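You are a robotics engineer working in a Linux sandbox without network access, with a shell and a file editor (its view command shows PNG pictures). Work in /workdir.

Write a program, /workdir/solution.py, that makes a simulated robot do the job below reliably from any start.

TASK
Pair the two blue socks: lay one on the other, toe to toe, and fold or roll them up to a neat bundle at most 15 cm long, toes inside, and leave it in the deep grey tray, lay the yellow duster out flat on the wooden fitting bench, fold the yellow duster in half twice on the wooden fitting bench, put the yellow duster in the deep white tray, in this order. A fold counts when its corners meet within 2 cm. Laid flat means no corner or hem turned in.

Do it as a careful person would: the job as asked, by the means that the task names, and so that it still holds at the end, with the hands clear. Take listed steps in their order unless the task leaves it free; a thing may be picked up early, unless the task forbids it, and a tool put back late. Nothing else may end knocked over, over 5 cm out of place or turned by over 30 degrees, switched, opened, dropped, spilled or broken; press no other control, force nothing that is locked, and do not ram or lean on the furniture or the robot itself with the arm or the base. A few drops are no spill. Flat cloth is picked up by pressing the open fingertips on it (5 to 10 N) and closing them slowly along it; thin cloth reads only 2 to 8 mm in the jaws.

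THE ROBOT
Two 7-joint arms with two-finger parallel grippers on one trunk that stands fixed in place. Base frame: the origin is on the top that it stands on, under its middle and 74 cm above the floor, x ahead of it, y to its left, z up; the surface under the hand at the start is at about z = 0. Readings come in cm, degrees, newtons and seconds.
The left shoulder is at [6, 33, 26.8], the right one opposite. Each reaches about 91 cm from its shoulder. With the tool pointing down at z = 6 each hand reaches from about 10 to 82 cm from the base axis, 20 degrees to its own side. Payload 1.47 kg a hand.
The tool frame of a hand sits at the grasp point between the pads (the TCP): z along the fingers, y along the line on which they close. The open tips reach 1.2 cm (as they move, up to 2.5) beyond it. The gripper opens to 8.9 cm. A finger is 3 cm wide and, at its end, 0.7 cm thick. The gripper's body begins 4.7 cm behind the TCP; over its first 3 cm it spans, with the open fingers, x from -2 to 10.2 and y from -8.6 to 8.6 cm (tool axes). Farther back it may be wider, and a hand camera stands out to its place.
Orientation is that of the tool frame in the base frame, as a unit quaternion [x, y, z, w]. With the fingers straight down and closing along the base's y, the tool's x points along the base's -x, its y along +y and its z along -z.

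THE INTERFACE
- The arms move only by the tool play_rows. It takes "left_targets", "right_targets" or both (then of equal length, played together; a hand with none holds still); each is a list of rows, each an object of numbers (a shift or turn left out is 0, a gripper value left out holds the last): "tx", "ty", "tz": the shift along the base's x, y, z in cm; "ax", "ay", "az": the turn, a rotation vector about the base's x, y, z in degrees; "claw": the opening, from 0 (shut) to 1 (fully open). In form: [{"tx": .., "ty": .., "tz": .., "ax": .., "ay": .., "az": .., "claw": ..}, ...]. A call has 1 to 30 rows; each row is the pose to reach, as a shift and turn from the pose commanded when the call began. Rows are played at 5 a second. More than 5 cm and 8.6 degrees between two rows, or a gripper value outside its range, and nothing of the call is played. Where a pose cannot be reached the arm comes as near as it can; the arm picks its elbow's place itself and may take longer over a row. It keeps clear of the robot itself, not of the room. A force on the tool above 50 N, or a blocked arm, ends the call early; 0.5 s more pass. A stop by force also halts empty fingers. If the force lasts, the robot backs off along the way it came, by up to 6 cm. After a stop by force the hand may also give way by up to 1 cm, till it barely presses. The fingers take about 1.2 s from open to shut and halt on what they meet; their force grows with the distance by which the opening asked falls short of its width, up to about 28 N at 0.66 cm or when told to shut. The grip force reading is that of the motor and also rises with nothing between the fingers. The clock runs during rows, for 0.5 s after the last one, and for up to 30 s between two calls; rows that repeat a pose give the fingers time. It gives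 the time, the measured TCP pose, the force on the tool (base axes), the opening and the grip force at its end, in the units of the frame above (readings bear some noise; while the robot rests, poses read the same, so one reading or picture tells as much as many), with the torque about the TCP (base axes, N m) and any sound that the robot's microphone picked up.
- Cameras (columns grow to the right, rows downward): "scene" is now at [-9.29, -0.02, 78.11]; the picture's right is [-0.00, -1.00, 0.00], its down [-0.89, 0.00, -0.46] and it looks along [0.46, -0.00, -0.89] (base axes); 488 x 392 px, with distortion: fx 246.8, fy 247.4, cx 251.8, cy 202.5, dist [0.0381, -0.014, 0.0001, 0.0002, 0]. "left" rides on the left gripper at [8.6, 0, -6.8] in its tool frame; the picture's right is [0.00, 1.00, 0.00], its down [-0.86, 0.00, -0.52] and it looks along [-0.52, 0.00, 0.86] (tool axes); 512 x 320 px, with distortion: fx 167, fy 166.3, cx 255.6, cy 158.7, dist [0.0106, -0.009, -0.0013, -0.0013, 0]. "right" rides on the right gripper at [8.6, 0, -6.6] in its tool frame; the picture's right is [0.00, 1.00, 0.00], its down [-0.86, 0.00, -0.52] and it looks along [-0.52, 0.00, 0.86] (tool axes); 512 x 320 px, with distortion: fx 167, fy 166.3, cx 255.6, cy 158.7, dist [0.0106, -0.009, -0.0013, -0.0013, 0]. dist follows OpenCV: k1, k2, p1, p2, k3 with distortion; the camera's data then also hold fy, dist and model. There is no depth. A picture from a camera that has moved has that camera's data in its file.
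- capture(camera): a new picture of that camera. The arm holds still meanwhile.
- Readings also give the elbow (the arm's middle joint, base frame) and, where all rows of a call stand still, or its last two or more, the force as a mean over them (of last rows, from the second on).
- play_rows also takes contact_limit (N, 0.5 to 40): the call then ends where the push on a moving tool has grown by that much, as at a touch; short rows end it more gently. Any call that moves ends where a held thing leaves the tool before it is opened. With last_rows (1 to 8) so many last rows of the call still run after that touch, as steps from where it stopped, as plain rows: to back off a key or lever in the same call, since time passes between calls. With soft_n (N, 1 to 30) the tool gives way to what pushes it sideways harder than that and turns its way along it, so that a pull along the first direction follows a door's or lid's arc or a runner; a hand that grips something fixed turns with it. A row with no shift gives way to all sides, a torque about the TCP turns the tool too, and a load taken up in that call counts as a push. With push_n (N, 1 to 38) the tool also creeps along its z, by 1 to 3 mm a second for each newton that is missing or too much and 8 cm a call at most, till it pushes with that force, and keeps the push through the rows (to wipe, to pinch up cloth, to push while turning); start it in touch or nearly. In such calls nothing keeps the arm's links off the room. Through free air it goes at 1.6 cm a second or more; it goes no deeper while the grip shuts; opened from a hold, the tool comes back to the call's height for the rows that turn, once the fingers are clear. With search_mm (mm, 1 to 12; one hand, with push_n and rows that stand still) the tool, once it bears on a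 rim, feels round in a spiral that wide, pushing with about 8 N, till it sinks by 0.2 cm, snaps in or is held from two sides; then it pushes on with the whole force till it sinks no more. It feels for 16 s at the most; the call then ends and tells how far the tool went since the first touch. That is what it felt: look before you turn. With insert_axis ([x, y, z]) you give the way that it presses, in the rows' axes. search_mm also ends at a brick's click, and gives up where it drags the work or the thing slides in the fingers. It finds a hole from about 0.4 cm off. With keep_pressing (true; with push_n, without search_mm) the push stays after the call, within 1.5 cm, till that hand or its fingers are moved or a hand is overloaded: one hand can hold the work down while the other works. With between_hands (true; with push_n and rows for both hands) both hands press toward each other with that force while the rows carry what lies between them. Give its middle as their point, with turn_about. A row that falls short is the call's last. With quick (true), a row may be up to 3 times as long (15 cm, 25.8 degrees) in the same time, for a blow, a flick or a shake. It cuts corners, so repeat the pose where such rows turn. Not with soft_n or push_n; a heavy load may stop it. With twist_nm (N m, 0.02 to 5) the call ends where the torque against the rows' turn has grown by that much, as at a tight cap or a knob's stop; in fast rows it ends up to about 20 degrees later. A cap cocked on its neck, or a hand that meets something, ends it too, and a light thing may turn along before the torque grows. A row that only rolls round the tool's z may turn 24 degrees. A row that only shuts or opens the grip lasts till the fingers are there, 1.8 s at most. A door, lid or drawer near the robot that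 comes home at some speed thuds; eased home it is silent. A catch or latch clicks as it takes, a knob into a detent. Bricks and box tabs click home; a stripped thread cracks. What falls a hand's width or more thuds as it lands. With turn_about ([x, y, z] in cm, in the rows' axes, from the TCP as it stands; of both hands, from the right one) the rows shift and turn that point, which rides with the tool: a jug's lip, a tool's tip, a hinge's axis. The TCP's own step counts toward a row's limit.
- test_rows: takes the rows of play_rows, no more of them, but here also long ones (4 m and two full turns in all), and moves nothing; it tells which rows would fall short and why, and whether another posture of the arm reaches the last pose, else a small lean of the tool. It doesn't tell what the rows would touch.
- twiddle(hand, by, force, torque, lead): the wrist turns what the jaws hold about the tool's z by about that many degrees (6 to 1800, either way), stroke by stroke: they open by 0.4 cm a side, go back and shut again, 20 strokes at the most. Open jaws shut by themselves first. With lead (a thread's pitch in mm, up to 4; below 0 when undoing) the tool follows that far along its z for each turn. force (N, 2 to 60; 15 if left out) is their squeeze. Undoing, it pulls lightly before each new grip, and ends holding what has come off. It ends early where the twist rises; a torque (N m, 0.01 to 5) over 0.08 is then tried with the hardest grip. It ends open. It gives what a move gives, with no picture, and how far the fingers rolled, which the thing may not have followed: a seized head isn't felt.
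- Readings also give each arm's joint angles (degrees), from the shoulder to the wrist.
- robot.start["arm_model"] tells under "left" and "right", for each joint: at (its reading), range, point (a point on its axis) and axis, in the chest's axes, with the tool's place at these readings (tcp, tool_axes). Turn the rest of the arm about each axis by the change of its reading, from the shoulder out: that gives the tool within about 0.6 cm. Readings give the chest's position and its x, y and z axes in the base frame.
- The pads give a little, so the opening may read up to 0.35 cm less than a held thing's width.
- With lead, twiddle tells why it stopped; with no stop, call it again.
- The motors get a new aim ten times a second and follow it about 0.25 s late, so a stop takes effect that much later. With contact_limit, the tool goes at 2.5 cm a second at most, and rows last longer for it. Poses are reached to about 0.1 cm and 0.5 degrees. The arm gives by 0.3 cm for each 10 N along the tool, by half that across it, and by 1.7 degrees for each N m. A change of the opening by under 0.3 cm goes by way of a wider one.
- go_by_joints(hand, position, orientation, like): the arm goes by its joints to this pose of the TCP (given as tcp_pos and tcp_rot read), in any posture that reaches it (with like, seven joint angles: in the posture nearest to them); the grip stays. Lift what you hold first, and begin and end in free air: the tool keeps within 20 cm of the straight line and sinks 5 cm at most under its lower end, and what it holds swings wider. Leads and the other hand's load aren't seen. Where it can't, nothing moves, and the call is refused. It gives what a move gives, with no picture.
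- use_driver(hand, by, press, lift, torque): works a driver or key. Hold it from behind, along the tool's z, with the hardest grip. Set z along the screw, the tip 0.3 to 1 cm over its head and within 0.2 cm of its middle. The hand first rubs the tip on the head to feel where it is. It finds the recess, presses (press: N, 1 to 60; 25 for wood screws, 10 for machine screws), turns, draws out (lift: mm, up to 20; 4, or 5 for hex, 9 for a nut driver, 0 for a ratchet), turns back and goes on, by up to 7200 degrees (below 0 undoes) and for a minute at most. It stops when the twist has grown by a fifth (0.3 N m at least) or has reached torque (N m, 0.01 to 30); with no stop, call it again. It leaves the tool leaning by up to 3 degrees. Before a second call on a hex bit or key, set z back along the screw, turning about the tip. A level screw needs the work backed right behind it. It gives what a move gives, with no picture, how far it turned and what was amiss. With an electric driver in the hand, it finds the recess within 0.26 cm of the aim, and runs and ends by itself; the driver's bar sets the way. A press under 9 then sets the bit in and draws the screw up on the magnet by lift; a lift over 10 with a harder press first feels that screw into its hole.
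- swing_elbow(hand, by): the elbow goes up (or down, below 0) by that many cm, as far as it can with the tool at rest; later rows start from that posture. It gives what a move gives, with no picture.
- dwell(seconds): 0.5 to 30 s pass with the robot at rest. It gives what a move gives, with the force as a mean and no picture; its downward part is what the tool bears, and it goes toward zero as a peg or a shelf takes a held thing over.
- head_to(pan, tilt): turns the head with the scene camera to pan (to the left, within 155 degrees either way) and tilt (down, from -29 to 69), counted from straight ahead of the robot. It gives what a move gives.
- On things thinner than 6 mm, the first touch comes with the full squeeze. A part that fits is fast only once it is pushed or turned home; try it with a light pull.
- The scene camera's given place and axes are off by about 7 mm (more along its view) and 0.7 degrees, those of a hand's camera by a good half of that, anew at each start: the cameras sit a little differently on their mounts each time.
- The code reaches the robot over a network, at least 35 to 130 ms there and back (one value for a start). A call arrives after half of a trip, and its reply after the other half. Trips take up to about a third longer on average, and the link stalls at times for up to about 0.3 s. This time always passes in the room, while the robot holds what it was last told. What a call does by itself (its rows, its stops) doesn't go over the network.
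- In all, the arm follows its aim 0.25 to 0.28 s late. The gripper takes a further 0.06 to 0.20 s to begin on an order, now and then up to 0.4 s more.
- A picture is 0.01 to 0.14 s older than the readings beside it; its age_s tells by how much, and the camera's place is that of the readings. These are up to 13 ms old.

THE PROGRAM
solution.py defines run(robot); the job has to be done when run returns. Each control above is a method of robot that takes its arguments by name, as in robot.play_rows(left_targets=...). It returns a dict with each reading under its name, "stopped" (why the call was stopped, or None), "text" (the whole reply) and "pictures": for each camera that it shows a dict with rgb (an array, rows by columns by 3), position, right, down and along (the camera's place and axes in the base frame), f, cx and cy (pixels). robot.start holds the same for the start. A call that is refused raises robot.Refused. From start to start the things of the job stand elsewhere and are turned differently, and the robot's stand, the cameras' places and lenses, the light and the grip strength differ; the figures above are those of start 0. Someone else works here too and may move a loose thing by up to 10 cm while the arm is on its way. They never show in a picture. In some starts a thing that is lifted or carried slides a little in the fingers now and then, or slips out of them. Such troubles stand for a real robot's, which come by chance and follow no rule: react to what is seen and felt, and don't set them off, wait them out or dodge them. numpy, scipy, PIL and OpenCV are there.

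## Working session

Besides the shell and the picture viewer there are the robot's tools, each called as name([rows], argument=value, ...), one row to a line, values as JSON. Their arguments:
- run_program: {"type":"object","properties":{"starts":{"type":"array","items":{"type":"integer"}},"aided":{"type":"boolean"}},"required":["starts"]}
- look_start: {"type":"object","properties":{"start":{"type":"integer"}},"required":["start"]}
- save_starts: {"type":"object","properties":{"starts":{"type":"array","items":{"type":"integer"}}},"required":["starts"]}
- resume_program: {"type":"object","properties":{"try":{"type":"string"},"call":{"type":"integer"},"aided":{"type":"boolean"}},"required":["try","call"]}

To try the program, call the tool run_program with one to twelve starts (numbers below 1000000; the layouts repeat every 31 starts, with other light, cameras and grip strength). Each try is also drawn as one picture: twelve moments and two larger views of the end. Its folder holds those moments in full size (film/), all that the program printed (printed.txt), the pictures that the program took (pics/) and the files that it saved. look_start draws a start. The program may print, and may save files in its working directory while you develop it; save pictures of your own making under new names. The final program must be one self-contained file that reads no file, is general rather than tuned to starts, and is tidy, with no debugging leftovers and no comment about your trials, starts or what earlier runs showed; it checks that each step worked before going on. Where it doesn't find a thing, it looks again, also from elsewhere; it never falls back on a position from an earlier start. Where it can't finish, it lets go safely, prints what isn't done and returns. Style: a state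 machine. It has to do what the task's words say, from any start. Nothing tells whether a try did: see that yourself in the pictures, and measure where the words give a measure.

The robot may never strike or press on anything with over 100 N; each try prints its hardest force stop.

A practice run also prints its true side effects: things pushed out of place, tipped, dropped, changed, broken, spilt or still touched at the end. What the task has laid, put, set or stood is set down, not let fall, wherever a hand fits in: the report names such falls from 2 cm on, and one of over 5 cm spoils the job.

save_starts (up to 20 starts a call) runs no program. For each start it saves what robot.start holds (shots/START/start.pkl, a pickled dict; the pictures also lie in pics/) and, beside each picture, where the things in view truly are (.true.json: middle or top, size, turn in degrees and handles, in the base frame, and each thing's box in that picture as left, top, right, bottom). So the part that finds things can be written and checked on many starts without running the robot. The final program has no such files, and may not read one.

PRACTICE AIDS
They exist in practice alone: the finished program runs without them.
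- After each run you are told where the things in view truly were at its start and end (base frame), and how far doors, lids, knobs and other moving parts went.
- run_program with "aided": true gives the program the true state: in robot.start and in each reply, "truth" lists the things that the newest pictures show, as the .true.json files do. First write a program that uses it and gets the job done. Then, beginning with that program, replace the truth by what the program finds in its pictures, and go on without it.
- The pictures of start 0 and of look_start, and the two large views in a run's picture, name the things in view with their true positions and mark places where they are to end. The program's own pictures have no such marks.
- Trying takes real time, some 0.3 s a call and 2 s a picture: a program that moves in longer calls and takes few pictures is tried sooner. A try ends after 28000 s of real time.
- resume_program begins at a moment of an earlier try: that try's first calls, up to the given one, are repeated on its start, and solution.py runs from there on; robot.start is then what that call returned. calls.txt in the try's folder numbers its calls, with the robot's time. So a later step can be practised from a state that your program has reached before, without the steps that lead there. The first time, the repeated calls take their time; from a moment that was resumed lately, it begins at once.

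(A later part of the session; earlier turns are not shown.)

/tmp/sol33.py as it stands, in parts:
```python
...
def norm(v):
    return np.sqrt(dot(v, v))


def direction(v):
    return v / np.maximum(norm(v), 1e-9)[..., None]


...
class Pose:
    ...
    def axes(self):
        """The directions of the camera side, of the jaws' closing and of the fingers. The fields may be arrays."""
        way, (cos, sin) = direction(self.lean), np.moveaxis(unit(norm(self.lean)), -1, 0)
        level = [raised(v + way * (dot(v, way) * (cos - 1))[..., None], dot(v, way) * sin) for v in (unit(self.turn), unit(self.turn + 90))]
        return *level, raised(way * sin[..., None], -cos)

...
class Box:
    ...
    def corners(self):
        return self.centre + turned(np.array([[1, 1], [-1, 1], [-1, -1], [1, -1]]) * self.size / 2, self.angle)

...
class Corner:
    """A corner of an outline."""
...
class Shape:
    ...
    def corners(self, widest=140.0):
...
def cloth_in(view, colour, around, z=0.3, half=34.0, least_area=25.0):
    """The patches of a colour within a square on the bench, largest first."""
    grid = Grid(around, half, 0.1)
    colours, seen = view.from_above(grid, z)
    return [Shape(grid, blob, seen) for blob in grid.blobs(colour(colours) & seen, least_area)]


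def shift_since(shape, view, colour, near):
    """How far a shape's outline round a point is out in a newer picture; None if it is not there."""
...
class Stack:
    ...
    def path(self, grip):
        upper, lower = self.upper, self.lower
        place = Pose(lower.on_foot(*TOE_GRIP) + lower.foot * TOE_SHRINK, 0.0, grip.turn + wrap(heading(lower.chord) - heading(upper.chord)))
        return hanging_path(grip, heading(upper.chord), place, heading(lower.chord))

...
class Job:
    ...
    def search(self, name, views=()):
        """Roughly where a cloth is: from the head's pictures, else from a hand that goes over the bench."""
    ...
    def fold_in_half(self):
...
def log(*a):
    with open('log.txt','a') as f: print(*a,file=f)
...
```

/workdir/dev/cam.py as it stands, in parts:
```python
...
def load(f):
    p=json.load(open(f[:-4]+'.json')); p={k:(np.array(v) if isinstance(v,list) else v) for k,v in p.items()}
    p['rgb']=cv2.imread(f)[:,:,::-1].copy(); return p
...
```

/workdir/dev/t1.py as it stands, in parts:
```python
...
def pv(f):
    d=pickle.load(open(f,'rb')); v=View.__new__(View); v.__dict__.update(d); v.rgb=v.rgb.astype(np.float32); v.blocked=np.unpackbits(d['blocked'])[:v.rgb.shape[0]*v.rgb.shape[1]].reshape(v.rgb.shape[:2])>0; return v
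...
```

```bash
cd /workdir; ls dev runs | head -150 | tr '\n' ' ' | cut -c1-1500; echo; for r in $(ls runs | cut -c1-3 | sort -u); do echo "$r: $(cat runs/${r}_start*/log.txt 2>/dev/null | grep -h '^VAR' | cut -c5-110 | sort -u | head -12 | tr '\n' ';' | cut -c1-700)"; done | grep -v ': $' | tail -16
```

```text
dev: base.py build.sh calib.pkl calib_fit.py cam.py d1.py d2.py drive.py e1.py e10.py e11.py e12.py e13.py e14.py e15.py e16.py e17.py e18.py e19.py e2.py e20.py e21.py e22.py e3.py e4.py e5.py e6.py e7.py e8.py e9.py fake.py folds.py folds2.py folds3.py folds4.py hooks.py kin.py lab.py lay.py lays.py lc.sh lg.sh ll.sh mkrooms.py plan.txt queue.txt rep.py rooms.json rr.sh sheet.py steps.py sub.py t1.py t_block.py t_cal.py t_cal2.py t_dry.py t_exp.py t_f1.py t_f1r.py t_f2.py t_f2r.py t_h.py t_home.py t_hub.py t_ik.py t_kin.py t_parts.py t_plan.py t_q.py t_sc.py t_shelf.py t_shelf2.py t_spread.py t_st.py t_swivel.py t_toes.py t_tray.py t_x.py t_xs.py tail.py v_all.py v_corner.py v_lays.py v_look.py v_peek.py v_q.py v_raw.py v_seq.py v_sites.py v_socks.py v_x.py v_zmax.py v_zoom.py  runs: 004_start0 005_start0 005_start31 005_start4 005_start62 006_start13 006_start3 007_start0 007_start124 007_start155 007_start186 007_start217 007_start248 007_start279 007_start31 007_start310 007_start341 007_start62 007_start93 008_start0 008_start124 008_start155 008_start186 008_start217 008_start31 008_start62 008_start93 009_start0 009_start124 009_start155 009_start186 009_start217 009_start31 009_start62 009_start93 010_start126 010_start157 010_start188 010_start2 010_start219 010_start250 010_start281 010_start312 010_start33 010_start343 010_start64 010_start95 011_start19 012_start2 014_start250 014_start64 015_start224 015_start7 

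024: fold=(6.5,0.5),tr=[(-1,8.89,1.0,0.5),(-1,6.0,1.0,0.5)];
025: fold=(5.0,0.5),tr=[(1,6.5,1.0,0.5),(0,8.89,1.0,0.5)];
026: TOES_ACROSS=0,TOES=dict(lean=0),HEELS=dict(bite=5.5,lean=0),BUNDLE=dict(bite=8),HALVED=dict(bite=4.2,lean=;TOES_ACROSS=0,TOES=dict(lean=0,bite=3.5),HEELS=dict(bite=3,lean=20),BUNDLE=dict(bite=8),GRIP_SIDE=90,HALVE;TOES_ACROSS=0,TOES=dict(lean=0,wipe=4),HEELS=dict(bite=5.5,lean=0,wipe=5),BUNDLE=dict(bite=6.5),HALVED=dic;TOES_ACROSS=0,TOES=dict(lean=20,bite=3.5),HEELS=dict(bite=4,lean=20),BUNDLE=dict(bite=8),HALVED=dict(bite=;TOES_ACROSS=0,TOES=dict(lean=35),HEELS=dict(bite=3,lean=0),BUNDLE=dict(bite=5),GRIP_SIDE=180,HALVED=dict(b;TOES_ACROSS=0,TOES=dict(lean=35,bite=3.5),HEELS=dict(bite=5.5,lean=35),BUNDLE=dict(bite=6.5),GRIP_SIDE=90,;TOES_ACROSS=1,TOES=dict(lean=0),HEELS=dict(bite=4,lean=0),
027: TOES_ACROSS=0,TOES=dict(lean=0),HEELS=dict(bite=5.5,lean=0,short=3),BUNDLE=dict(bite=8),HALVED=dict(bite=4;TOES_ACROSS=0,TOES=dict(lean=0,bite=3.5),HEELS=dict(bite=3,lean=20,short=1.5),BUNDLE=dict(bite=8),GRIP_SID;TOES_ACROSS=0,TOES=dict(lean=0,wipe=4),HEELS=dict(bite=5.5,lean=0,wipe=5,short=3),BUNDLE=dict(bite=5),HALV;TOES_ACROSS=0,TOES=dict(lean=20,bite=3.5),HEELS=dict(bite=4,lean=20,short=1),BUNDLE=dict(bite=6.5),HALVED=;TOES_ACROSS=0,TOES=dict(lean=35,bite=3.5),HEELS=dict(bite=5.5,lean=35,short=2),BUNDLE=dict(bite=6.5),GRIP_;TOES_ACROSS=0,TOES=dict(lean=35,wipe=4),HEELS=dict(bite=4,lean=35,wipe=4,short=1),BUNDLE=dict(bite=4),HALV;TOES_ACROSS=1,TOES=dict(lean=0),HEELS=dict(bite=4,lean=0,s
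029:  {'FLAT': {'bite': 3.5, 'short': 3.5, 'press': 0.3, 'sink': 0.05}}; {'FLAT': {'bite': 3.5, 'short': 3.5, 'press': 0.3, 'sink': 0.3}}; {'FLAT': {'bite': 3.5, 'short': 3.5, 'press': 0.5, 'sink': 0.1}}; {'FLAT': {'bite': 4.5, 'short': 4.5, 'press': 0.3, 'sink': 0.05}}; {'FLAT': {'bite': 4.5, 'short': 4.5, 'press': 0.3, 'sink': 0.3}}; {'FLAT': {'bite': 4.5, 'short': 4.5, 'press': 0.5, 'sink': 0.1}};{'FLAT': {'bite': 3.5, 'short': 3.5, 'press': 0.3, 'sink': 0.05}};{'FLAT': {'bite': 3.5, 'short': 3.5, 'press': 0.3, 'sink': 0.3}};{'FLAT': {'bite': 3.5, 'short': 3.5, 'press': 0.5, 'sink': 0.1}};{'FLAT': {'bite': 4.5, 'short': 4.5, 'press': 0.3, 'sink': 0.05}};{'FLAT': {'bite': 4.5, 'short': 4.5, 'pr
031: {'HALVED': {'aside': -1}};{'HALVED': {'aside': 1.5}};{'HALVED': {'aside': 3.5}};
033: {'FULL': 1, 'REL': 1};{'REL': 1, 'IRON': [((1, 0), (-2, 3), 0.25)], 'GATHER_OFF': 1.0, 'MORE': [0.0, 2.0]};{'REL': 1, 'IRON': [((1, 0), (-2, 3), 0.25)], 'GATHER_OFF': 2.0, 'MORE': [0.0, 1.0]};{'REL': 1, 'IRON': [((1, 1), (-1, -1), 0.25)], 'GATHER_OFF': 1.0, 'MORE': [2.0, 0.0]};{'REL': 1, 'IRON': [], 'GATHER_OFF': 0.0, 'MORE': [1.0, 2.0, 0.0]};{'REL': 1, 'IRON': [], 'GATHER_OFF': 1.0, 'MORE': [0.0, 2.0, 1.0]};{'REL': 2, 'IRON': [((1, 0), (-2, 3), 0.25)], 'GATHER_OFF': 1.0, 'MORE': [0.0, 2.0]};{'REL': 2, 'IRON': [((1, 0), (-2, 3), 0.6)], 'GATHER_OFF': 0.0, 'MORE': [1.0, 2.0]};{'REL': 2, 'IRON': [((1, 1), (-1, -1), 0.6)], 'GATHER_OFF': 0.0, 'MORE': [1.0, 2.0]};{'REL': 2, 'IRON': [], 'GATHER_OFF
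036: {'FB': (6.0, -3, 1.0, [(4, 0, 2.0, 1.2), (1, 0, 2.0, 1.2), (7, 45, 2.0, 1.2), (4, 45, 2.0, 1.2), (4, 0, 2.;{'FB': (6.0, -3, 1.0, [(4, 0, 2.0, 3.0), (1, 0, 2.0, 1.2), (7, 45, 2.0, 1.2), (4, 25, 2.0, 1.2), (7, 25, 2;{'FB': (6.0, -3, 1.0, [(4, 0, 2.0, 3.0), (4, 25, 2.0, 1.2), (7, 45, 2.0, 1.2), (7, 25, 2.0, 1.2), (4, 45, ;{'FB': (6.0, 0, 1.0, [(4, 45, 2.0, 1.2), (7, 45, 2.0, 1.2), (1, 0, 2.0, 1.2), (7, 0, 2.0, 1.2), (4, 0, 2.0;{'FB': (6.0, 0, 1.0, [(7, 0, 2.0, 1.2), (7, 45, 2.0, 1.2), (7, 25, 2.0, 1.2), (1, 0, 2.0, 1.2), (4, 0, 2.0;{'FB': (6.0, 0, 1.0, [(7, 45, 2.0, 1.2), (1, 0, 2.0, 1.2), (7, 0, 2.0, 1.2), (7, 25, 2.0, 1.2), (4, 25, 2.;{'FB': (8.8, -3, 1.0, [(7, 0, 2.0, 1.2), (4, 45, 2.0, 1.2)
```

```bash
cd /workdir; cat dev/folds.py; cat dev/folds2.py | head -40; cat dev/v_corner.py; cat dev/t_exp.py
```

```text
import sys,glob,re,ast,numpy as np
np.set_printoptions(precision=1,suppress=True,linewidth=200)
def blocks(d):
    out=[]
    for b in open(d+'/log.txt').read().split('\n== ')[1:]:
        T=[np.array(ast.literal_eval(m)) for m in re.findall(r'T yell (\[\[.*\]\])',b)]
        out.append((b.split('\n')[0].strip(),T,b))
    return out
def cases(run):
    for d in sorted(glob.glob(f'/workdir/runs/{run}_start*')):
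        try: B=blocks(d)
        except Exception: continue
        var=re.search(r'VAR (.*)',open(d+'/log.txt').read()); names=[b[0] for b in B]
        for i,n in enumerate(names):
            if n=='fold_in_quarter' and i+1<len(B) and B[i+1][1] and B[i][1] and 'SETBACK' not in B[i][2]:
                h=[k for k in range(i) if names[k]=='fold_in_half']
                if not h or not B[h[-1]][1]: continue
                c0,c1,c2=B[h[-1]][1][0],B[i][1][0],B[i+1][1][-1]
                mv=np.linalg.norm(c1[:,:2]-c0[:,:2],axis=1)>10; mv2=np.linalg.norm(c2[:,:2]-c1[:,:2],axis=1)>10
                try: o=[np.nonzero(k)[0][0] for k in(~mv&~mv2,mv&~mv2,mv&mv2,~mv&mv2)]
                except IndexError: continue
                u=c0[o[0],:2]-c0[o[3],:2]; v=c0[o[0],:2]-c0[o[1],:2]; kind='S' if np.hypot(*v)>np.hypot(*u) else 'L'
                A=np.array([u/np.hypot(*u),v/np.hypot(*v)]).T
                yield d,kind,o,A,c0,c1,c2,(var.group(1) if var else ''),B,i
if __name__=='__main__':
  for run in sys.argv[1:]:
    for d,kind,o,A,c0,c1,c2,var,B,i in cases(run):
        P=lambda c:(c[o,:2]-c[o[0],:2])@A; p1,p2=P(c1),P(c2); m=np.linalg.norm(p2[:,None]-p2,axis=-1).max(); f=lambda a:' '.join('%4.1f'%x for x in a)
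        rel=re.search(r"'REL': (\d)",var)
        print(d[14:17],d.split('start')[1],kind,'R'+(rel.group(1) if rel else '0'),'L1mv',f((c1[o[0],:2]-c0[o[0],:2])@A),'|',f((c2[o[0],:2]-c1[o[0],:2])@A),'F1',f(p1[1]),f((p1[2]-p1[3])*[-1,1]),'| F2 u',f(p2[1:,0]),'v',f(p2[1:,1]),'z4 %.1f m %.1f'%(c2[o[3],2],m))
exec(open('/workdir/dev/folds.py').read().split("if __name__")[0])
rows=[]
for run in sys.argv[1:]:
    for d,kind,o,A,c0,c1,c2,var,B,i in cases(run):
        L=B[i][2].split('\n'); k=[j for j,l in enumerate(L) if l.startswith('HELD')][0]
        pos=lambda l:np.array(ast.literal_eval(re.search(r' [lr] (\[[^\]]*\])',l).group(1)))
        held=pos(L[k-1]); rel=pos([l for l in L[k:] if 'play_rows' in l][0]); f=lambda a:' '.join('%5.1f'%x for x in a)
        R=re.search(r"'REL': (\d)",var); R=int(R.group(1)) if R else 0
        s=(c1[o,:2]-held[:2])@A; e=(c2[o,:2]-rel[:2])@A; t=(c1[o,:2]-rel[:2])@A
        land=np.c_[e[2:,0]+s[2:,0],e[2:,1]-s[2:,1]]     # landing minus the mirrored place, L3 and L4
        aim=np.array([-s[3,0]-t[0,0],s[3,1]-t[0,1]])      # mirrored L4 minus L1
        w=float(L[k].split()[1]); hand=re.search(r' ([lr]) \[',L[k-1]).group(1)
        if c2[o[3],2]>3.5: continue
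        rows.append((kind,R,*land.ravel(),*aim,*s[3],w))
        print(d[14:17],d.split('start')[1],kind,R,hand,'w%.2f'%w,'L4 from grip',f(s[3]),'aim',f(aim),'land L3',f(land[0]),'L4',f(land[1]),'L1 moved',f(e[0]-t[0]))
for kind in 'SL':
  for R in((0,),(1,2)):
    a=np.array([r[2:] for r in rows if r[0]==kind and r[1] in R])
    if len(a): print(kind,R,len(a),'mean',a.mean(0).round(2).tolist(),'sd',a.std(0).round(2).tolist())
exec(open('/workdir/dev/t1.py').read())
import os,re,ast
# v_corner.py cols start...: enlarged loose corner of the quarter, with true corners
cols=int(sys.argv[1]); ims=[]; run=os.environ.get('R','*'); pat=os.environ.get('P','*inspect_duster2*')
for s in sys.argv[2:]:
    for f in views(s,pat,run)[:int(os.environ.get('N',1))]:
        v=pv(f); n=int(os.path.basename(f)[:3]); L=open(os.path.dirname(f)+'/../log.txt').read()
        m=re.search(r'\[%d\] capture.*\n(?:.*T blue.*\n)*\s+T yell (\[\[.*\]\])'%n,L)
        if not m: continue
        c=np.array(ast.literal_eval(m.group(1))); half=float(os.environ.get('H',6)); cell=float(os.environ.get('C',0.045)); ctr=(c[:,:2].max(0)+c[:,:2].min(0))/2
        g=Grid(ctr,half,cell); col,seen=v.from_above(g,1.2); im=np.ascontiguousarray(np.clip((col-60)*1.6,0,255).astype(np.uint8)[::-1,::-1])
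        def px(p):
            p=v.position+(p-v.position)*(v.position[2]-1.2)/(v.position[2]-p[2]); return tuple(int(x) for x in (im.shape[0]-1-(p[:2]-g.origin)/cell)[::-1])
        for i,p in enumerate(c[np.argsort(c[:,2])]): cv2.circle(im,px(p),1,[(255,0,0),(0,160,0),(0,0,255),(0,0,0)][i],-1)
        text(im,f'{s} {n} h{v.position[2]:.0f}'); ims.append(im)
tile(ims,cols)
import os,sys; os.makedirs('/tmp/x_start465',exist_ok=True); os.chdir('/tmp/x_start465'); open('log.txt','w')
exec(open('/workdir/dev/fake.py').read()); exec(open('/workdir/solution.py').read())
shift_since=lambda *a:np.zeros(2); tray_gone=lambda *a:False
def poly(P):
    g=Grid(P.mean(0),30.,0.1); m=np.zeros(g.points.shape[:2],np.uint8); cv2.fillPoly(m,[((P-g.origin)/0.1).round().astype(np.int32)[:,::-1]],1); return Shape(g,m>0,np.ones_like(m,bool))
def mock(l=0):
    r=Fake(l,False); J=Job(r); R=J.room=J.arms.room=r.room=layout(l); A=J.arms; A.travel({}); A.picture=lambda c:None; J.find_tray=lambda n:R.trays[n]
    S=Sites(R); i=S.score.argmax(); flat=poly(Box(S.centre[i],heading(S.ahead[i]),V(28.2,29.8)).corners()); J.find=lambda n:[flat]; J.inspect_duster()
    H=J.halving; J.folds=[H.over]; J.shapes=[poly(H.half.corners())]; e=unit(H.half.angle)*14
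    r.truth=[dict(name='duster',top_z=1,own_corners=[[*(H.half.centre+H.over*7+e*s),z] for s,z in((1,.3),(1,.9),(-1,.9),(-1,.3))])]
    J.places['duster']=H.half
    def find(n): b=J.places['duster']; A.look(b); return [poly(Box(b.centre,H.half.angle,V(15.4,15.4)).corners())]
    J.find=find; return J,r
exec(sys.argv[1]); os.system('grep -v "^==" log.txt | cut -c1-150 | tail -%s'%os.environ.get('N',12))
```

```bash
cd /workdir; python dev/folds.py 030 031 033 | cut -c1-150; python dev/folds2.py 030 031 033 | cut -c1-150; grep -h VAR runs/031_start*/log.txt | tr '\n' ' '; ls -d runs/031_start* | tr '\n' ' '
```

```text
030 372 S R0 L1mv -0.0  0.3 | -0.0  0.1 F1  1.5 -0.0 -1.3  1.9 | F2 u  1.6  1.9  0.9 v  0.0  0.4 -1.5 z4 2.4 m 2.1
030 373 L R0 L1mv  0.1  0.3 |  0.0  0.1 F1  0.1 -1.2 -0.9 -1.0 | F2 u  0.2  1.2 -0.0 v -1.0 -1.6 -0.4 z4 1.6 m 1.9
030 376 S R0 L1mv  0.0  0.1 |  0.1 -0.0 F1  0.6 -0.4 -0.6 -0.4 | F2 u  0.5  1.9  0.0 v -0.2 -0.5  0.2 z4 2.4 m 2.0
030 379 L R0 L1mv -0.1  0.2 | -0.1 -0.1 F1  0.4 -1.2 -0.8 -0.4 | F2 u  0.4  1.2 -0.5 v -1.1 -1.5 -0.9 z4 2.4 m 1.9
030 380 S R0 L1mv  0.3  0.5 | -0.3  0.0 F1  0.7 -0.2 -0.9 -0.2 | F2 u  0.7  2.4  0.8 v -0.1 -1.3 -0.9 z4 2.2 m 2.8
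030 380 L R0 L1mv -0.0  0.3 |  0.1  0.0 F1  0.8 -0.9 -0.4 -1.0 | F2 u  0.9  2.3  0.9 v -0.8 -0.9  0.2 z4 2.1 m 2.5
030 381 S R0 L1mv  0.0  0.1 | -0.1 -0.1 F1  1.1 -0.8 -1.2  0.3 | F2 u  1.1  2.4  1.0 v -0.6 -0.5 -1.4 z4 2.2 m 2.4
030 383 S R0 L1mv  0.0  0.2 | -0.4 -0.0 F1  0.4 -0.5 -0.6 -0.8 | F2 u  0.5  3.2  0.1 v -0.2 -2.1 -0.6 z4 2.4 m 3.8
030 383 L R0 L1mv  0.0  0.0 |  0.2  0.0 F1  0.9 -1.1 -1.2  0.1 | F2 u  0.9  1.2  0.6 v -1.1  0.2 -0.3 z4 2.4 m 1.4
030 386 S R0 L1mv  0.2  0.5 | -0.3 -0.1 F1  0.0  0.1 -0.1 -0.5 | F2 u  0.1  1.4 -0.7 v  0.2 -1.1 -1.0 z4 2.5 m 2.1
030 387 S R0 L1mv  0.1  0.1 |  0.1  0.0 F1  0.5 -0.4 -0.4 -0.1 | F2 u  0.6  1.6  0.2 v -0.4 -0.6 -0.5 z4 2.0 m 1.7
030 387 S R0 L1mv  0.1  0.0 | -0.5  0.1 F1  0.8 -0.3 -1.3  0.0 | F2 u  0.8  2.1  0.7 v -0.3 -1.0 -1.0 z4 2.2 m 2.3
030 391 L R0 L1mv  0.0 -0.3 |  0.0  0.0 F1 -0.4 -0.0 -0.6 -1.0 | F2 u -0.4  0.8 -2.6 v  0.2 -0.0  0.1 z4 5.3 m 3.4
030 392 S R0 L1mv -0.2  0.2 | -0.3  0.0 F1  0.7 -0.6 -1.2  0.9 | F2 u  0.9  2.1  0.9 v -0.2 -0.9 -1.7 z4 2.2 m 2.3
030 392 S R0 L1mv  0.1  0.3 | -0.3  0.1 F1  0.7 -0.3 -0.8  0.4 | F2 u  0.8  1.4 -0.3 v -0.3 -0.9 -1.4 z4 2.4 m 1.8
030 402 S R0 L1mv  0.0  0.2 | -0.4 -0.1 F1  0.3 -0.3 -1.4 -0.1 | F2 u  0.3  1.9  0.8 v -0.2 -1.0 -1.0 z4 1.9 m 2.1
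031 404 L R0 L1mv  0.0  2.7 | -0.3 -0.1 F1  0.9 -1.1 -1.2 -0.5 | F2 u  0.9  0.8 -4.4 v -1.1 -0.4 -0.7 z4 5.1 m 5.4
031 407 S R0 L1mv  1.3  1.3 |  0.1 -0.1 F1  0.6 -0.6 -0.7 -1.1 | F2 u  0.6  1.5  0.1 v -0.5 -1.2 -0.4 z4 2.2 m 2.0
031 410 L R0 L1mv -2.3  4.2 |  0.0  0.0 F1  1.6 -1.5 -1.8  0.4 | F2 u  1.7  0.8 -0.1 v -1.3 -0.7 -0.9 z4 2.0 m 2.1
031 412 S R0 L1mv  1.2 -0.6 | -0.2  0.1 F1  0.7  0.2 -0.8  0.6 | F2 u  0.6  2.0 -0.0 v  0.4 -0.9 -0.9 z4 2.2 m 2.2
031 414 S R0 L1mv -0.0  0.1 | -0.1  0.1 F1  1.0  0.0 -1.1  0.3 | F2 u  1.1  1.3  0.3 v -0.0  0.2 -0.3 z4 2.8 m 1.3
031 417 S R0 L1mv  0.2  1.7 | -0.5  0.1 F1  1.0 -0.5 -1.0  0.1 | F2 u  1.0  2.4  0.8 v -0.3 -1.7 -2.1 z4 2.1 m 2.9
031 418 S R0 L1mv -0.2  0.6 | -0.1  0.1 F1  0.9  0.2 -0.8  1.0 | F2 u  0.9  2.1 -0.0 v  0.4 -1.1 -1.6 z4 2.6 m 2.4
031 422 S R0 L1mv  0.1  0.3 |  0.0  0.0 F1  0.9  0.0 -0.6  0.7 | F2 u  0.9  1.5 -0.2 v  0.3 -1.3 -1.5 z4 2.3 m 2.1
031 423 S R0 L1mv  1.3 -0.3 | -0.2  0.1 F1  0.6  0.2 -0.9  0.6 | F2 u  0.6  0.6 -1.1 v  0.2 -0.8 -1.2 z4 2.5 m 2.2
031 433 S R0 L1mv -1.2  0.7 | -0.6  0.2 F1  1.2  0.1 -1.2  2.0 | F2 u  1.2  0.9 -4.7 v  0.2  0.9 -1.6 z4 3.8 m 6.2
033 434 S R1 L1mv -0.0  0.5 | -0.6 -0.1 F1  1.1 -0.3 -1.1  0.1 | F2 u  1.1  0.8 -1.2 v -0.2  0.2  0.0 z4 2.5 m 2.3
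033 435 L R2 L1mv  0.0  0.3 |  0.0  0.0 F1  1.1 -0.0 -1.7  0.8 | F2 u  1.1 -0.2 -0.4 v -0.0  0.8  0.0 z4 2.7 m 1.6
033 436 S R1 L1mv  0.1  0.3 | -0.5 -0.1 F1  1.0  0.2 -1.5  0.8 | F2 u  1.0 -0.6 -2.1 v  0.3  1.2  0.3 z4 2.5 m 3.0
033 437 S R1 L1mv  0.0  0.4 | -0.1 -0.3 F1  1.1  0.8 -1.4  0.7 | F2 u  1.2  0.3 -1.2 v  0.8  2.1  2.3 z4 1.6 m 2.9
033 438 S R1 L1mv -0.1 -0.0 |  0.0 -0.5 F1  1.2 -1.0 -1.7  1.5 | F2 u  1.2  0.5 -0.1 v -1.2  0.3 -1.0 z4 2.1 m 1.7
033 441 L R1 L1mv  0.4  0.2 |  0.2 -0.1 F1 -0.7 -0.0 -0.7  0.2 | F2 u -0.5  0.9 -0.4 v  0.1 -0.5  0.1 z4 2.9 m 1.6
033 442 L R2 L1mv  0.1  0.5 | -0.1  0.0 F1  1.1 -0.6 -0.9 -0.2 | F2 u  1.2  1.6  0.4 v -0.6 -0.8 -1.0 z4 2.2 m 1.8
033 446 L R1 L1mv  0.2  0.4 |  0.3  0.2 F1  0.9 -0.7 -1.4  0.5 | F2 u  1.0  0.2 -1.3 v -0.4  0.5 -0.5 z4 2.4 m 2.3
033 464 S R2 L1mv  0.1  0.4 |  0.0 -0.1 F1  1.0 -0.4 -1.2  0.2 | F2 u  1.0 -0.1 -1.3 v -0.3  0.2 -0.0 z4 2.5 m 2.3
030 372 S 0 r w1.12 L4 from grip  -4.9   6.5 aim   0.4  -0.7 land L3   2.7  -0.7 L4   0.5  -0.6 L1 moved  -0.0   0.1
030 373 L 0 l w1.18 L4 from grip  -5.2   8.2 aim  -0.7  -0.1 land L3   2.8  -0.4 L4   0.7  -0.2 L1 moved   0.0   0.1
030 376 S 0 r w1.73 L4 from grip  -5.4   8.8 aim  -0.5   0.8 land L3   3.1  -1.0 L4   0.6  -0.7 L1 moved   0.1  -0.0
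030 379 L 0 r w1.16 L4 from grip  -5.1   7.6 aim  -1.1  -0.8 land L3   3.0  -0.3 L4   0.5  -0.2 L1 moved  -0.1  -0.1
030 380 S 0 r w0.89 L4 from grip  -5.4   8.7 aim  -0.1   0.4 land L3   3.1  -1.4 L4   0.6  -1.3 L1 moved  -0.3   0.0
030 380 L 0 r w1.11 L4 from grip  -5.1   8.3 aim  -0.2   0.4 land L3   3.1  -0.3 L4   1.2  -0.2 L1 moved   0.1   0.0
030 381 S 0 r w1.01 L4 from grip  -5.2   8.6 aim   0.0  -0.0 land L3   3.5  -0.9 L4   0.8  -1.5 L1 moved  -0.1  -0.1
030 383 S 0 r w0.94 L4 from grip  -5.0   8.7 aim  -1.0   0.4 land L3   4.3  -1.7 L4   0.7  -1.0 L1 moved  -0.4  -0.0
030 383 L 0 r w1.16 L4 from grip  -5.2   7.8 aim  -0.2  -0.0 land L3   2.8   0.1 L4   1.1  -0.3 L1 moved   0.2   0.0
030 386 S 0 r w0.89 L4 from grip  -4.3   8.0 aim  -2.2  -0.4 land L3   3.4  -0.4 L4   1.2  -0.8 L1 moved  -0.3  -0.1
030 387 S 0 r w0.77 L4 from grip  -5.0   8.1 aim  -0.5  -0.4 land L3   2.5  -0.1 L4   0.8   0.0 L1 moved   0.1   0.0
030 387 S 0 r w0.87 L4 from grip  -5.3   8.5 aim  -0.7  -0.1 land L3   3.6  -0.8 L4   0.9  -0.8 L1 moved  -0.5   0.1
030 392 S 0 r w1.56 L4 from grip  -5.2   7.7 aim  -0.3  -0.9 land L3   3.3  -0.9 L4   0.9  -0.8 L1 moved  -0.3   0.0
030 392 S 0 r w0.88 L4 from grip  -5.0   7.5 aim  -0.7  -0.8 land L3   2.5  -0.5 L4   0.0  -0.5 L1 moved  -0.3   0.1
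030 402 S 0 r w0.96 L4 from grip  -4.9   8.1 aim  -0.9  -0.2 land L3   3.8  -0.8 L4   1.3  -0.8 L1 moved  -0.4  -0.1
031 407 S 0 r w1.44 L4 from grip  -4.9   9.1 aim  -1.0   1.2 land L3   3.4  -1.4 L4   1.2  -1.7 L1 moved   0.1  -0.1
031 410 L 0 r w0.92 L4 from grip  -6.4   7.0 aim   2.3  -1.8 land L3   0.3   0.7 L4  -2.4   0.9 L1 moved   0.0   0.0
031 412 S 0 r w1.25 L4 from grip  -4.8   5.7 aim  -1.6   0.4 land L3   4.3  -1.8 L4   1.4  -1.2 L1 moved  -0.2   0.1
031 414 S 0 r w0.94 L4 from grip  -5.3   5.4 aim  -0.5  -0.5 land L3   2.7   0.4 L4   0.7   0.3 L1 moved  -0.1   0.1
031 417 S 0 l w0.89 L4 from grip  -5.6   4.5 aim  -0.2  -1.5 land L3   3.1  -0.1 L4   0.5  -0.4 L1 moved  -0.5   0.1
031 418 S 0 r w1.07 L4 from grip  -5.8   3.0 aim   0.4  -1.3 land L3   2.4  -0.8 L4  -0.5  -0.2 L1 moved  -0.1   0.1
031 422 S 0 r w0.92 L4 from grip  -4.7   3.0 aim  -1.2  -0.6 land L3   3.4  -1.4 L4   1.0  -0.9 L1 moved   0.0   0.0
031 423 S 0 r w0.93 L4 from grip  -5.1   3.4 aim  -1.5  -0.2 land L3   2.8  -1.1 L4   0.2  -0.9 L1 moved  -0.2   0.1
033 434 S 1 r w0.87 L4 from grip  -5.7   7.7 aim   0.5  -0.2 land L3   0.9   0.2 L4  -2.2   0.1 L1 moved  -0.6  -0.1
033 435 L 2 l w1.03 L4 from grip  -5.5   7.7 aim   0.1  -0.2 land L3   1.4   0.1 L4  -0.6   0.2 L1 moved   0.0   0.0
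033 436 S 1 l w1.04 L4 from grip  -4.9   7.3 aim  -1.0  -0.0 land L3   1.4   0.4 L4  -1.6   0.3 L1 moved  -0.5  -0.1
033 437 S 1 l w0.91 L4 from grip  -5.5   7.6 aim   0.4   0.6 land L3   1.3   0.4 L4  -1.7   1.4 L1 moved  -0.1  -0.3
033 438 S 1 r w1.13 L4 from grip  -5.4   8.1 aim  -0.5  -0.7 land L3   2.7  -1.0 L4   0.4  -0.8 L1 moved   0.0  -0.5
033 441 L 1 l w1.23 L4 from grip  -4.9   7.3 aim  -1.5  -0.5 land L3   3.3  -0.4 L4   1.3   0.5 L1 moved   0.2  -0.1
033 442 L 2 r w1.04 L4 from grip  -4.8   7.8 aim  -1.0  -0.4 land L3   3.4  -0.2 L4   1.2  -0.6 L1 moved  -0.1   0.0
033 446 L 1 l w1.06 L4 from grip  -5.6   7.8 aim   0.4  -0.0 land L3   1.5   0.2 L4  -1.4  -0.3 L1 moved   0.3   0.2
033 464 S 2 r w1.21 L4 from grip  -5.0   8.0 aim  -0.9  -0.1 land L3   2.1  -0.1 L4  -0.4  -0.1 L1 moved   0.0  -0.1
S (0,) 18 mean [3.22, -0.86, 0.71, -0.78, -0.67, -0.25, -5.11, 6.84, 1.06] sd [0.55, 0.57, 0.46, 0.49, 0.67, 0.69, 0.34, 2.1, 0.26]
S (1, 2) 5 mean [1.68, -0.02, -1.09, 0.19, -0.31, -0.06, -5.31, 7.76, 1.03] sd [0.64, 0.52, 0.97, 0.71, 0.62, 0.43, 0.31, 0.3, 0.13]
L (0,) 5 mean [2.41, -0.03, 0.21, 0.0, 0.02, -0.45, -5.4, 7.79, 1.11] sd [1.04, 0.41, 1.34, 0.47, 1.19, 0.78, 0.5, 0.47, 0.1]
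L (1, 2) 4 mean [2.39, -0.08, 0.14, -0.07, -0.5, -0.26, -5.2, 7.65, 1.09] sd [0.94, 0.26, 1.14, 0.42, 0.77, 0.16, 0.37, 0.23, 0.08]
VAR {'HALVED': {'aside': -1}} VAR {'HALVED': {'aside': -1}} VAR {'HALVED': {'aside': -1}} VAR {'HALVED': {'aside': 1.5}} VAR {'HALVED': {'aside': 1.5}} VAR {'HALVED': {'aside': 1.5}} VAR {'HALVED': {'aside': 3.5}} VAR {'HALVED': {'aside': 3.5}} VAR {'HALVED': {'aside': 3.5}} VAR {'HALVED': {'aside': 3.5}} runs/031_start403 runs/031_start404 runs/031_start407 runs/031_start410 runs/031_start411 runs/031_start412 runs/031_start414 runs/031_start417 runs/031_start418 runs/031_start422 runs/031_start423 runs/031_start433 
```

```bash
cd /workdir; cat dev/t1.py; ls runs/033_start434/views | tr '\n' ' '; cat dev/t_f2r.py | head -30
```

```text
import sys,json,glob; 
src=''.join(open(f).read() for f in sorted(glob.glob('/workdir/src/[a-y]_*.py'))); exec(src)
np.set_printoptions(precision=2,suppress=True,linewidth=160)
def loadv(f):
    p=json.load(open(f[:-4]+'.json')); p['rgb']=cv2.imread(f)[:,:,::-1].copy(); return View(p)
def top(view,centre,half=20,z=0.3,cell=0.1):
    g=Grid(centre,half,cell); c,seen=view.from_above(g,z); im=np.clip(c-4,0,255).astype(np.uint8)[::-1,::-1].copy()
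    im[~seen[::-1,::-1]]//=2
    n=im.shape[0]-1
    px=lambda p:(int(round(n-(p[1]-g.origin[1])/cell)),int(round(n-(p[0]-g.origin[0])/cell)))
    return im,px
def tile(ims,cols,out='/workdir/view/a.png'):
    h=max(i.shape[0] for i in ims); w=max(i.shape[1] for i in ims)
    ims=[np.pad(i,((0,h-i.shape[0]),(0,w-i.shape[1]),(0,0))) for i in ims]
    while len(ims)%cols: ims.append(np.zeros_like(ims[0]))
    cv2.imwrite(out,np.vstack([np.hstack(ims[i:i+cols]) for i in range(0,len(ims),cols)])[:,:,::-1])
def text(im,t,p=(3,12),c=(255,0,0)): cv2.putText(im,t,p,0,0.42,c,1,cv2.LINE_AA)
def show_duster(v,around,half=21,cell=0.1):
    sh=cloth_in(v,is_yellow,around)
    if not sh: return top(v,around,half,cell=cell)[0]
    s=sh[0]; im,px=top(v,s.box.centre,half,cell=cell)
    for c in s.corners():
        cv2.circle(im,px(c.xy),2,(255,0,0),-1); text(im,f'{c.quality():.2f} {c.angle:.0f}',(px(c.xy)[0]-30,px(c.xy)[1]-5),(0,0,160))
    text(im,f'{s.area:.0f} {s.whole}'); return im
import pickle
def pv(f):
    d=pickle.load(open(f,'rb')); v=View.__new__(View); v.__dict__.update(d); v.rgb=v.rgb.astype(np.float32); v.blocked=np.unpackbits(d['blocked'])[:v.rgb.shape[0]*v.rgb.shape[1]].reshape(v.rgb.shape[:2])>0; return v
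def views(start,pat,run='*'):
    d=sorted(glob.glob(f'/workdir/runs/{run}_start{start}'))[-1]; return sorted(glob.glob(f'{d}/views/{pat}.pkl'))
004_left_inspect_duster0.pkl 007_left_drag_duster.pkl 016_left_inspect_duster0.pkl 020_left_spread_duster.pkl 021_right_spread_duster.pkl 036_right_inspect_duster0.pkl 041_left_fold_in_half.pkl 042_right_fold_in_half.pkl 045_left_fold_in_half.pkl 046_right_fold_in_half.pkl 058_left_inspect_duster1.pkl 063_right_fold_in_quarter.pkl 065_right_fold_in_quarter.pkl 070_right_fold_in_quarter.pkl 073_right_fold_in_quarter.pkl 075_right_fold_in_quarter.pkl 079_right_inspect_duster2.pkl 088_right_look.pkl 091_right_stow_duster.pkl 097_right_stow_duster.pkl 104_right_inspect_duster3.pkl 109_left_stow_duster.pkl 115_left_stow_duster.pkl 122_left_look.pkl 127_right_stow_duster.pkl 133_right_stow_duster.pkl 140_right_look.pkl import glob,re,json,sys,numpy as np
np.set_printoptions(precision=1,suppress=True,linewidth=200,sign=' ')
def blocks(pat):
    for f in sorted(glob.glob(f'/workdir/runs/{pat}/log.txt')):
        L=open(f).read().split('\n'); var=''
        for i,l in enumerate(L):
            if l.startswith('VAR'): var=l[4:]
            if l.startswith('== fold_in_quarter'):
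                B=[]
                for k in L[i+1:]:
                    B.append(k)
                    if k.startswith('SEEN'): break
                yield f.split('/')[3],var,B
tcp=lambda l:np.array(json.loads(re.search(r' [lr] (\[[^]]*\]) F',l)[1]))
cs=lambda l:np.array(json.loads(re.search(r'(\[\[.*\]\])',l)[1]))
rows=[]
for pat in sys.argv[1:]:
  for name,var,B in blocks(pat):
    if any(b.startswith('SETBACK') for b in B): continue
    T=[cs(b) for b in B if 'T yell' in b]; h=[i for i,b in enumerate(B) if b.startswith('HELD')]
    if len(T)<2 or not h: continue
    h=h[0]; g=tcp(B[h-1]); nxt=[b for b in B[h:] if 'play_rows' in b]; e=tcp(nxt[0]); a,b=T[0],T[-1]
    moved=np.argsort(-np.linalg.norm((b-a)[:,:2],axis=1)); m,s=moved[:2],moved[2:]
    L4,L3=m[np.argsort(a[m,2])]; L1,L2=s[np.argsort(a[s,2])]
    u=(a[L1]-a[L4])[:2]; W=np.linalg.norm(u); u/=W; v=np.array([-u[1],u[0]]); v*=np.sign((a[L4,:2]-g[:2])@v); F=np.array([u,v]).T
    G=(g[:2]-a[L4,:2])@F; E=(e[:2]-a[L1,:2])@F
    q=lambda c,i,j:(c[i]-c[j])[:2]@F
    mm=np.linalg.norm(b[:,None,:2]-b[:,:2],axis=-1).max()
    print(name[:3]+name[9:].rjust(4),'as',(re.search(r"aside': ([-.0-9]*)",var) or [0,'  '])[1].rjust(3),'W%.1f'%W,'s',q(a,L2,L1),q(a,L3,L4),'G',G,'E',E,'slide',(b[L1]-a[L1])[:2]@F,'L2',q(b,L2,L1),'L3',q(b,L3,L1),'L4',q(b,L4,L1),'z',b[[L3,L4],2],'m%.1f'%mm,B[h][5:])
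```

```bash
cd /workdir; cat > dev/t_close.py <<'E'
exec(open('/workdir/dev/t1.py').read())
import os,re,ast
def truth(f):
    n=int(os.path.basename(f)[:3]); L=open(os.path.dirname(f)+'/../log.txt').read()
    m=re.search(r'\[%d\] capture.*\n(?:.*T blue.*\n)*\s+T yell (\[\[.*\]\])'%n,L)
    return np.array(ast.literal_eval(m.group(1))) if m else None
def corner_near(view,xy,z=0.3):
    cs=[c for s in cloth_in(view,is_yellow,xy,z,half=9.0,least_area=8.) for c in s.corners() if norm(c.xy-xy)<2.5]
    return max(cs,key=Corner.quality,default=None)
if __name__=='__main__':
  E=[];H=[]
  for d in sorted(glob.glob('/workdir/runs/03[36]_start*')):
    fs=sorted(glob.glob(d+'/views/*fold_in_half.pkl'))[:4]
    if len(fs)<4: continue
    c=truth(fs[0]); ctr=c[:,:2].mean(0); out=[]
    hi=[f for f in sorted(glob.glob(d+'/views/*inspect_duster0.pkl')) if f<fs[0]][-1]; hv=pv(hi); hs=cloth_in(hv,is_yellow,ctr)[0]
    for f in fs:
        v=pv(f); i=norm(c[:,:2]-v.position[:2]).argmin(); p=c[i,:2]; a=direction(p-c[(i+1)%4,:2]); b=direction(p-c[i-1,:2])
        hc=min(hs.corners(),key=lambda k:norm(k.xy-p)).xy; k=corner_near(v,hc); sh=shift_since(hs,v,is_yellow,hc)
        B=np.array([a,b]).T
        out.append('%s %s|%s|%s'%(os.path.basename(f)[4],((hc-p)@B).round(1),None if k is None else ((k.xy-p)@B).round(1),None if sh is None else ((hc+sh-p)@B).round(1)))
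        if k is not None and sh is not None: E.append(np.r_[(hc-p)@B,(k.xy-p)@B,(hc+sh-p)@B])
    print(d[-3:],'  '.join(out).replace('[','').replace(']','').replace('  ',' '))
  E=np.array(E); print(len(E),E.mean(0),E.std(0))
E
python dev/t_close.py
```

```text
434 l -0.1 0. |0. 0.|0. 0.1 r 0.4 0.1|0.1 0.1|0.2 0.2 l 0.3 -0. |0.1 0.4|0.1 0.3 r 0.4 0.1|-0.  0.1|0.2 0.1
435 l 0. -0.5|-0.1 0.1|-0.  0.1 r -0. -0.2| 0.6 -0.4| 0.7 -0.5 l 0.2 -0. |-0.1 -0.1|-0.1 -0.1 r -0.1 0.5|-0.6 -0.1|-0.3 -0.1
436 l 0.7 0.7|0.1 0. |0.4 0.1 r 0.5 0.1|0.4 0.6|0.3 0.5 l -0.5 0.3|0.2 0.2|0.2 0.3 r -0.3 -0.5| 0.3 -0.2| 0.3 -0.1
437 l 0.4 0.2|0.2 0.1|0.3 0.3 r 0.1 -0. |0. 0.2|0. 0.1 l 0. -0.2| 0. -0.1|0. 0. r 0.1 0.1|0.1 0.1|0.1 0.1
438 l 0.5 0.5| 0.6 -0.3| 0.5 -0.3 r 0.7 -0.3|0.5 0.4|0.5 0.4 l -0.5 0.7|0.5 0.8|0.4 0.9 r -0.3 -0.4| 0.3 -0.2| 0.5 -0.3
441 l 0.5 0.2| 0.3 -0.4| 0.4 -0.4 r 0.2 0.9| 0.6 -0.1|0.6 0.5 l 0.2 -0.2|-0.2 0. |-0.1 -0.1 r -0.4 -0.2|-0.1 0. |-0.1 0. 
442 l -0.2 -0.1|0. 0.4|-0.1 0.3 r 0.6 0.1|-0.2 -0.3| 0.2 -0.3 l -0.5 0.1|-0.2 0.1|-0.2 0.1 r 0. 0.3| 0.3 -0. | 0.3 -0. 
446 l -0.3 0. | 0. -0.1| 0. -0.2 r 0.5 0.2|-0. -0.1|-0. -0.1 l -0.3 -0.4|0.1 0.2|0.2 0.1 r 0.3 -0.5|-0.2 0.1|-0.1 0. 
462 l 0.2 0.4| 0.2 -0.1|0.2 0.1 r -0.1 0.3|0.1 0.3|0.1 0.3 l 0. 0.1|-0.3 0.2|-0.2 0.1 r -0.1 -0.1|-0.1 0. |-0.  0.1
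464 l 0.3 0.1|0.3 0.1|0.3 0.1 r 0.5 0.4|0.1 0.3|0.1 0.4 l -0.2 -0.4|-0.1 -0.1|-0.1 -0.1 r 0.4 -0.2|0.1 0.1|0.2 0. 
465 l 0. 0.3|0.1 0.1|0.1 0.1 r 0.3 -0.1|0.5 0.6|0.5 0.6 l -0.1 0.1|-0.  0.3|0. 0.3 r 0.2 -0.2| 0.4 -0.2| 0.6 -0.1
466 l 0.5 0. |0.3 0.1|0.3 0.  r 0.4 -0.1|0.1 0.3|0.2 0.2 l -0.1 0.1|-0.1 -0. |-0.1 -0.  r 0.1 -0.2| 0.2 -0. | 0.3 -0. 
469 l -0.3 -0. |-0.2 -0.1|-0.2 -0.1 r -0.  0.2|0.1 0.2|0. 0.2 l -0. -0.1|-0. -0.|-0. 0. r 0.5 0.3| 0.2 -0.1| 0.3 -0. 
472 l -0.  0.1|0. 0.3|0.1 0.3 r -0. 0.|-0.2 -0.3| 0. -0.4 l 0.1 0.1|0.1 0.1|0.1 0.1 r 0.3 0.1|0.4 0.3|0.4 0.2
473 l 0.1 -0. |0.7 0. |0.7 0.  r 0.1 0.2|0.1 0.1|0.1 0.2 l -0.1 -0.1|0. 0.5|0.1 0.5 r 0.1 -0. |-0.2 -0. | 0. -0.1
474 l -0.1 0. |-0.1 0. |-0.1 0.  r 0.8 0.1|-0. 0.|0.2 0.1 l -0.1 0.6|-0.2 0.4|-0.1 0.4 r 0.7 0.7|-0.1 0.2|-0.1 0.2
476 l -0.4 0.1|-0. 0.|-0.1 0.2 r 0.1 0.1| 0. -0.|-0. -0. l 0.1 0.2|-0.1 0. |0.1 0.1 r 0. 0.4|0.1 0.3|0.1 0.2
480 l 0.2 0.4|0.3 0.5|0.3 0.4 r 0. 0.2|-0.2 0.2|0. 0.2 l 0.1 0. | 0.1 -0.1| 0.1 -0.1 r 0.2 -0. | 0.1 -0. | 0.2 -0. 
484 l -0.2 0.1| 0.1 -0.1| 0.1 -0.  r -0.1 0.3|-0.  0.2|-0.1 0.1 l -0.2 0.1|-0.  0.2|0.1 0.2 r 0.1 -0. |-0. 0.| 0.1 -0. 
491 l -0.2 0.1|0. 0.4|-0.  0.4 r 0.2 -0.2|-0.1 0.2|0.2 0.2 l 0.1 0.2|0.2 0.1|0.2 0.1 r 0.4 -0. |-0.1 0.1|-0.1 0.1
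495 l -0.1 0.2|0.2 0.1|0.2 0.1 r 0.2 1. |0.1 0.4|0.1 0.7 l -0.2 -0.2|-0.1 0.1|-0.2 0.1 r 0.5 0. | 0.2 -0.1| 0.3 -0. 
84 [0.1  0.09 0.08 0.09 0.13 0.1 ] [0.3  0.29 0.23 0.22 0.22 0.23]
```

```bash
cd /workdir; ls runs/033_start438/pics | head -8; cat > /tmp/a.py <<'E'
exec(open('/workdir/dev/t_close.py').read().split("if __name__")[0])
for d in sorted(glob.glob('/workdir/runs/03[36]_start*')):
    fs=sorted(glob.glob(d+'/views/*fold_in_half.pkl'))[:4]
    if len(fs)<4: continue
    c=truth(fs[0]); out={}
    al=sorted(glob.glob(d+'/views/*.pkl'))
    for f in fs:
        v=pv(f); i=norm(c[:,:2]-v.position[:2]).argmin(); p=c[i,:2]; a=direction(p-c[(i+1)%4,:2]); b=direction(p-c[i-1,:2]); p=p+.09*(a+b)
        k=corner_near(v,p); h=os.path.basename(f).split('_')[1]; T=np.array([-direction(v.axes[2][:2]),v.axes[0][:2]]).T
        n=len([g for g in al if g<f and h in g and ('inspect' in g or 'survey' in g or 'tray' in g)])
        if k: out.setdefault(h[0]+str(n),[]).append(((k.xy-p)@T).round(1).tolist())
    print(d[-3:],out)
E
python /tmp/a.py
```

```text
000_left.json
000_left.png
000_right.json
000_right.png
000_scene.json
000_scene.png
005_left.json
005_left.png
434 {'l2': [[0.1, 0.0], [-0.3, -0.0]], 'r1': [[0.0, -0.0], [-0.1, -0.0]]}
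435 {'l2': [[0.2, -0.0], [0.2, -0.2]], 'r1': [[-0.5, -0.5], [-0.7, -0.2]]}
436 {'l15': [[0.1, -0.0], [0.2, -0.1]], 'r0': [[-0.5, 0.3], [-0.2, 0.3]]}
437 {'l20': [[0.0, -0.1], [-0.0, -0.2]], 'r1': [[0.0, -0.1], [0.0, -0.0]]}
438 {'l3': [[-0.5, 0.4], [-0.7, 0.4]], 'r1': [[0.3, -0.4], [0.1, -0.4]]}
441 {'l4': [[-0.5, -0.2], [-0.3, -0.1]], 'r1': [[-0.6, 0.0], [0.1, -0.2]]}
442 {'l3': [[-0.2, -0.1], [0.3, -0.0]], 'r1': [[-0.3, -0.4], [-0.1, -0.2]]}
446 {'l3': [[-0.1, -0.2], [0.1, -0.0]], 'r1': [[0.2, -0.1], [0.2, -0.0]]}
462 {'l14': [[-0.1, 0.1], [-0.4, -0.1]], 'r1': [[-0.0, 0.2], [0.0, 0.2]]}
464 {'l3': [[-0.2, -0.1], [0.2, -0.2]], 'r2': [[0.2, -0.0], [0.0, -0.0]]}
465 {'l3': [[-0.0, 0.0], [-0.1, -0.1]], 'r0': [[0.5, -0.4], [0.3, -0.3]]}
466 {'l3': [[-0.2, 0.0], [0.2, -0.1]], 'r1': [[0.2, -0.0], [0.1, -0.1]]}
469 {'l3': [[0.3, 0.2], [0.1, -0.1]], 'r2': [[0.1, 0.0], [0.1, -0.2]]}
472 {'l5': [[-0.3, -0.0], [-0.1, 0.0]], 'r0': [[-0.3, -0.4], [0.2, -0.3]]}
473 {'l2': [[-0.7, 0.1], [-0.4, -0.1]], 'r2': [[0.0, -0.1], [-0.3, -0.1]]}
474 {'l3': [[0.1, -0.2], [0.3, -0.3]], 'r0': [[-0.1, -0.1], [0.1, 0.2]]}
476 {'l5': [[-0.1, 0.1], [-0.1, -0.0]], 'r3': [[0.1, 0.1], [-0.2, -0.0]]}
480 {'l3': [[-0.4, 0.2], [-0.0, 0.1]], 'r0': [[-0.3, 0.1], [-0.1, -0.0]]}
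484 {'l2': [[-0.0, 0.2], [-0.1, -0.1]], 'r2': [[0.1, 0.1], [-0.1, -0.1]]}
491 {'l3': [[-0.3, -0.1], [-0.1, -0.0]], 'r0': [[-0.2, 0.1], [0.0, 0.2]]}
495 {'l2': [[-0.1, -0.0], [-0.0, -0.2]], 'r2': [[0.3, -0.0], [0.1, -0.2]]}
```

```bash
cd /workdir; cat > /tmp/a.py <<'E'
exec(open('/workdir/dev/t_close.py').read().split("if __name__")[0])
for d in sorted(glob.glob('/workdir/runs/03[36]_start*')):
    fs=sorted(glob.glob(d+'/views/*fold_in_half.pkl'))[:2]
    if len(fs)<2: continue
    out=[]
    for f in fs:
        v=pv(f); h=os.path.basename(f).split('_')[1]; js=[json.load(open(g)) for g in glob.glob(d+f'/pics/*_{h}.json')]
        j=min([j for j in js if np.allclose(j['along'],v.axes[2],atol=1e-6) ],key=lambda j:norm(np.array(j['position'])-v.position))
        T=np.array([-direction(v.axes[2][:2]),v.axes[0][:2]]).T; e=v.position-j['position']; out.append((h[0],(e[:2]@T).round(2).tolist(),round(e[2],2),j.get('age_s')))
    print(d[-3:],out)
E
python /tmp/a.py
```

```text
434 [('l', [0.41, -0.06], np.float64(0.37), 0.031), ('r', [0.3, 0.15], np.float64(-0.17), 0.041)]
435 [('l', [-0.24, -0.38], np.float64(-0.22), 0.036), ('r', [0.0, 0.0], np.float64(0.0), 0.028)]
436 [('l', [0.79, -0.07], np.float64(1.04), 0.05), ('r', [0.0, 0.0], np.float64(0.0), 0.052)]
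437 [('l', [0.42, -0.55], np.float64(0.83), 0.087), ('r', [0.07, -0.04], np.float64(0.09), 0.113)]
438 [('l', [0.0, 0.0], np.float64(0.0), 0.021), ('r', [0.0, 0.0], np.float64(0.0), 0.036)]
441 [('l', [-0.44, 0.13], np.float64(-0.61), 0.017), ('r', [0.43, 0.09], np.float64(0.51), 0.052)]
442 [('l', [-0.6, -0.23], np.float64(-0.47), 0.037), ('r', [0.0, 0.0], np.float64(0.0), 0.053)]
446 [('l', [0.57, 0.05], np.float64(0.82), 0.111), ('r', [0.24, 0.26], np.float64(-0.55), 0.098)]
462 [('l', [-0.09, -0.13], np.float64(-0.24), 0.023), ('r', [0.01, 0.31], np.float64(0.42), 0.035)]
464 [('l', [0.31, -0.36], np.float64(0.21), 0.025), ('r', [-0.35, -0.28], np.float64(-0.22), 0.037)]
465 [('l', [0.12, -0.36], np.float64(-0.6), 0.11), ('r', [0.0, 0.0], np.float64(0.0), 0.115)]
466 [('l', [-0.19, 0.2], np.float64(-0.09), 0.046), ('r', [-0.37, -0.23], np.float64(-0.67), 0.042)]
469 [('l', [0.11, 0.18], np.float64(0.1), 0.037), ('r', [-0.07, -0.13], np.float64(-0.26), 0.03)]
472 [('l', [0.02, -0.61], np.float64(-0.11), 0.019), ('r', [0.0, 0.0], np.float64(0.0), 0.029)]
473 [('l', [0.0, 0.0], np.float64(0.0), 0.042), ('r', [-0.32, -0.13], np.float64(-0.14), 0.048)]
474 [('l', [0.0, 0.0], np.float64(0.0), 0.043), ('r', [0.0, 0.0], np.float64(0.0), 0.052)]
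476 [('l', [-0.6, -0.17], np.float64(-0.47), 0.03), ('r', [-0.29, -0.02], np.float64(-0.54), 0.025)]
480 [('l', [0.41, -0.04], np.float64(-0.04), 0.042), ('r', [0.0, 0.0], np.float64(0.0), 0.025)]
484 [('l', [-0.35, 0.29], np.float64(-0.4), 0.037), ('r', [-0.35, 0.13], np.float64(0.65), 0.035)]
491 [('l', [0.36, 0.06], np.float64(-0.35), 0.033), ('r', [0.0, 0.0], np.float64(0.0), 0.046)]
495 [('l', [-0.0, 0.1], np.float64(0.69), 0.092), ('r', [0.46, 0.4], np.float64(0.67), 0.096)]
```

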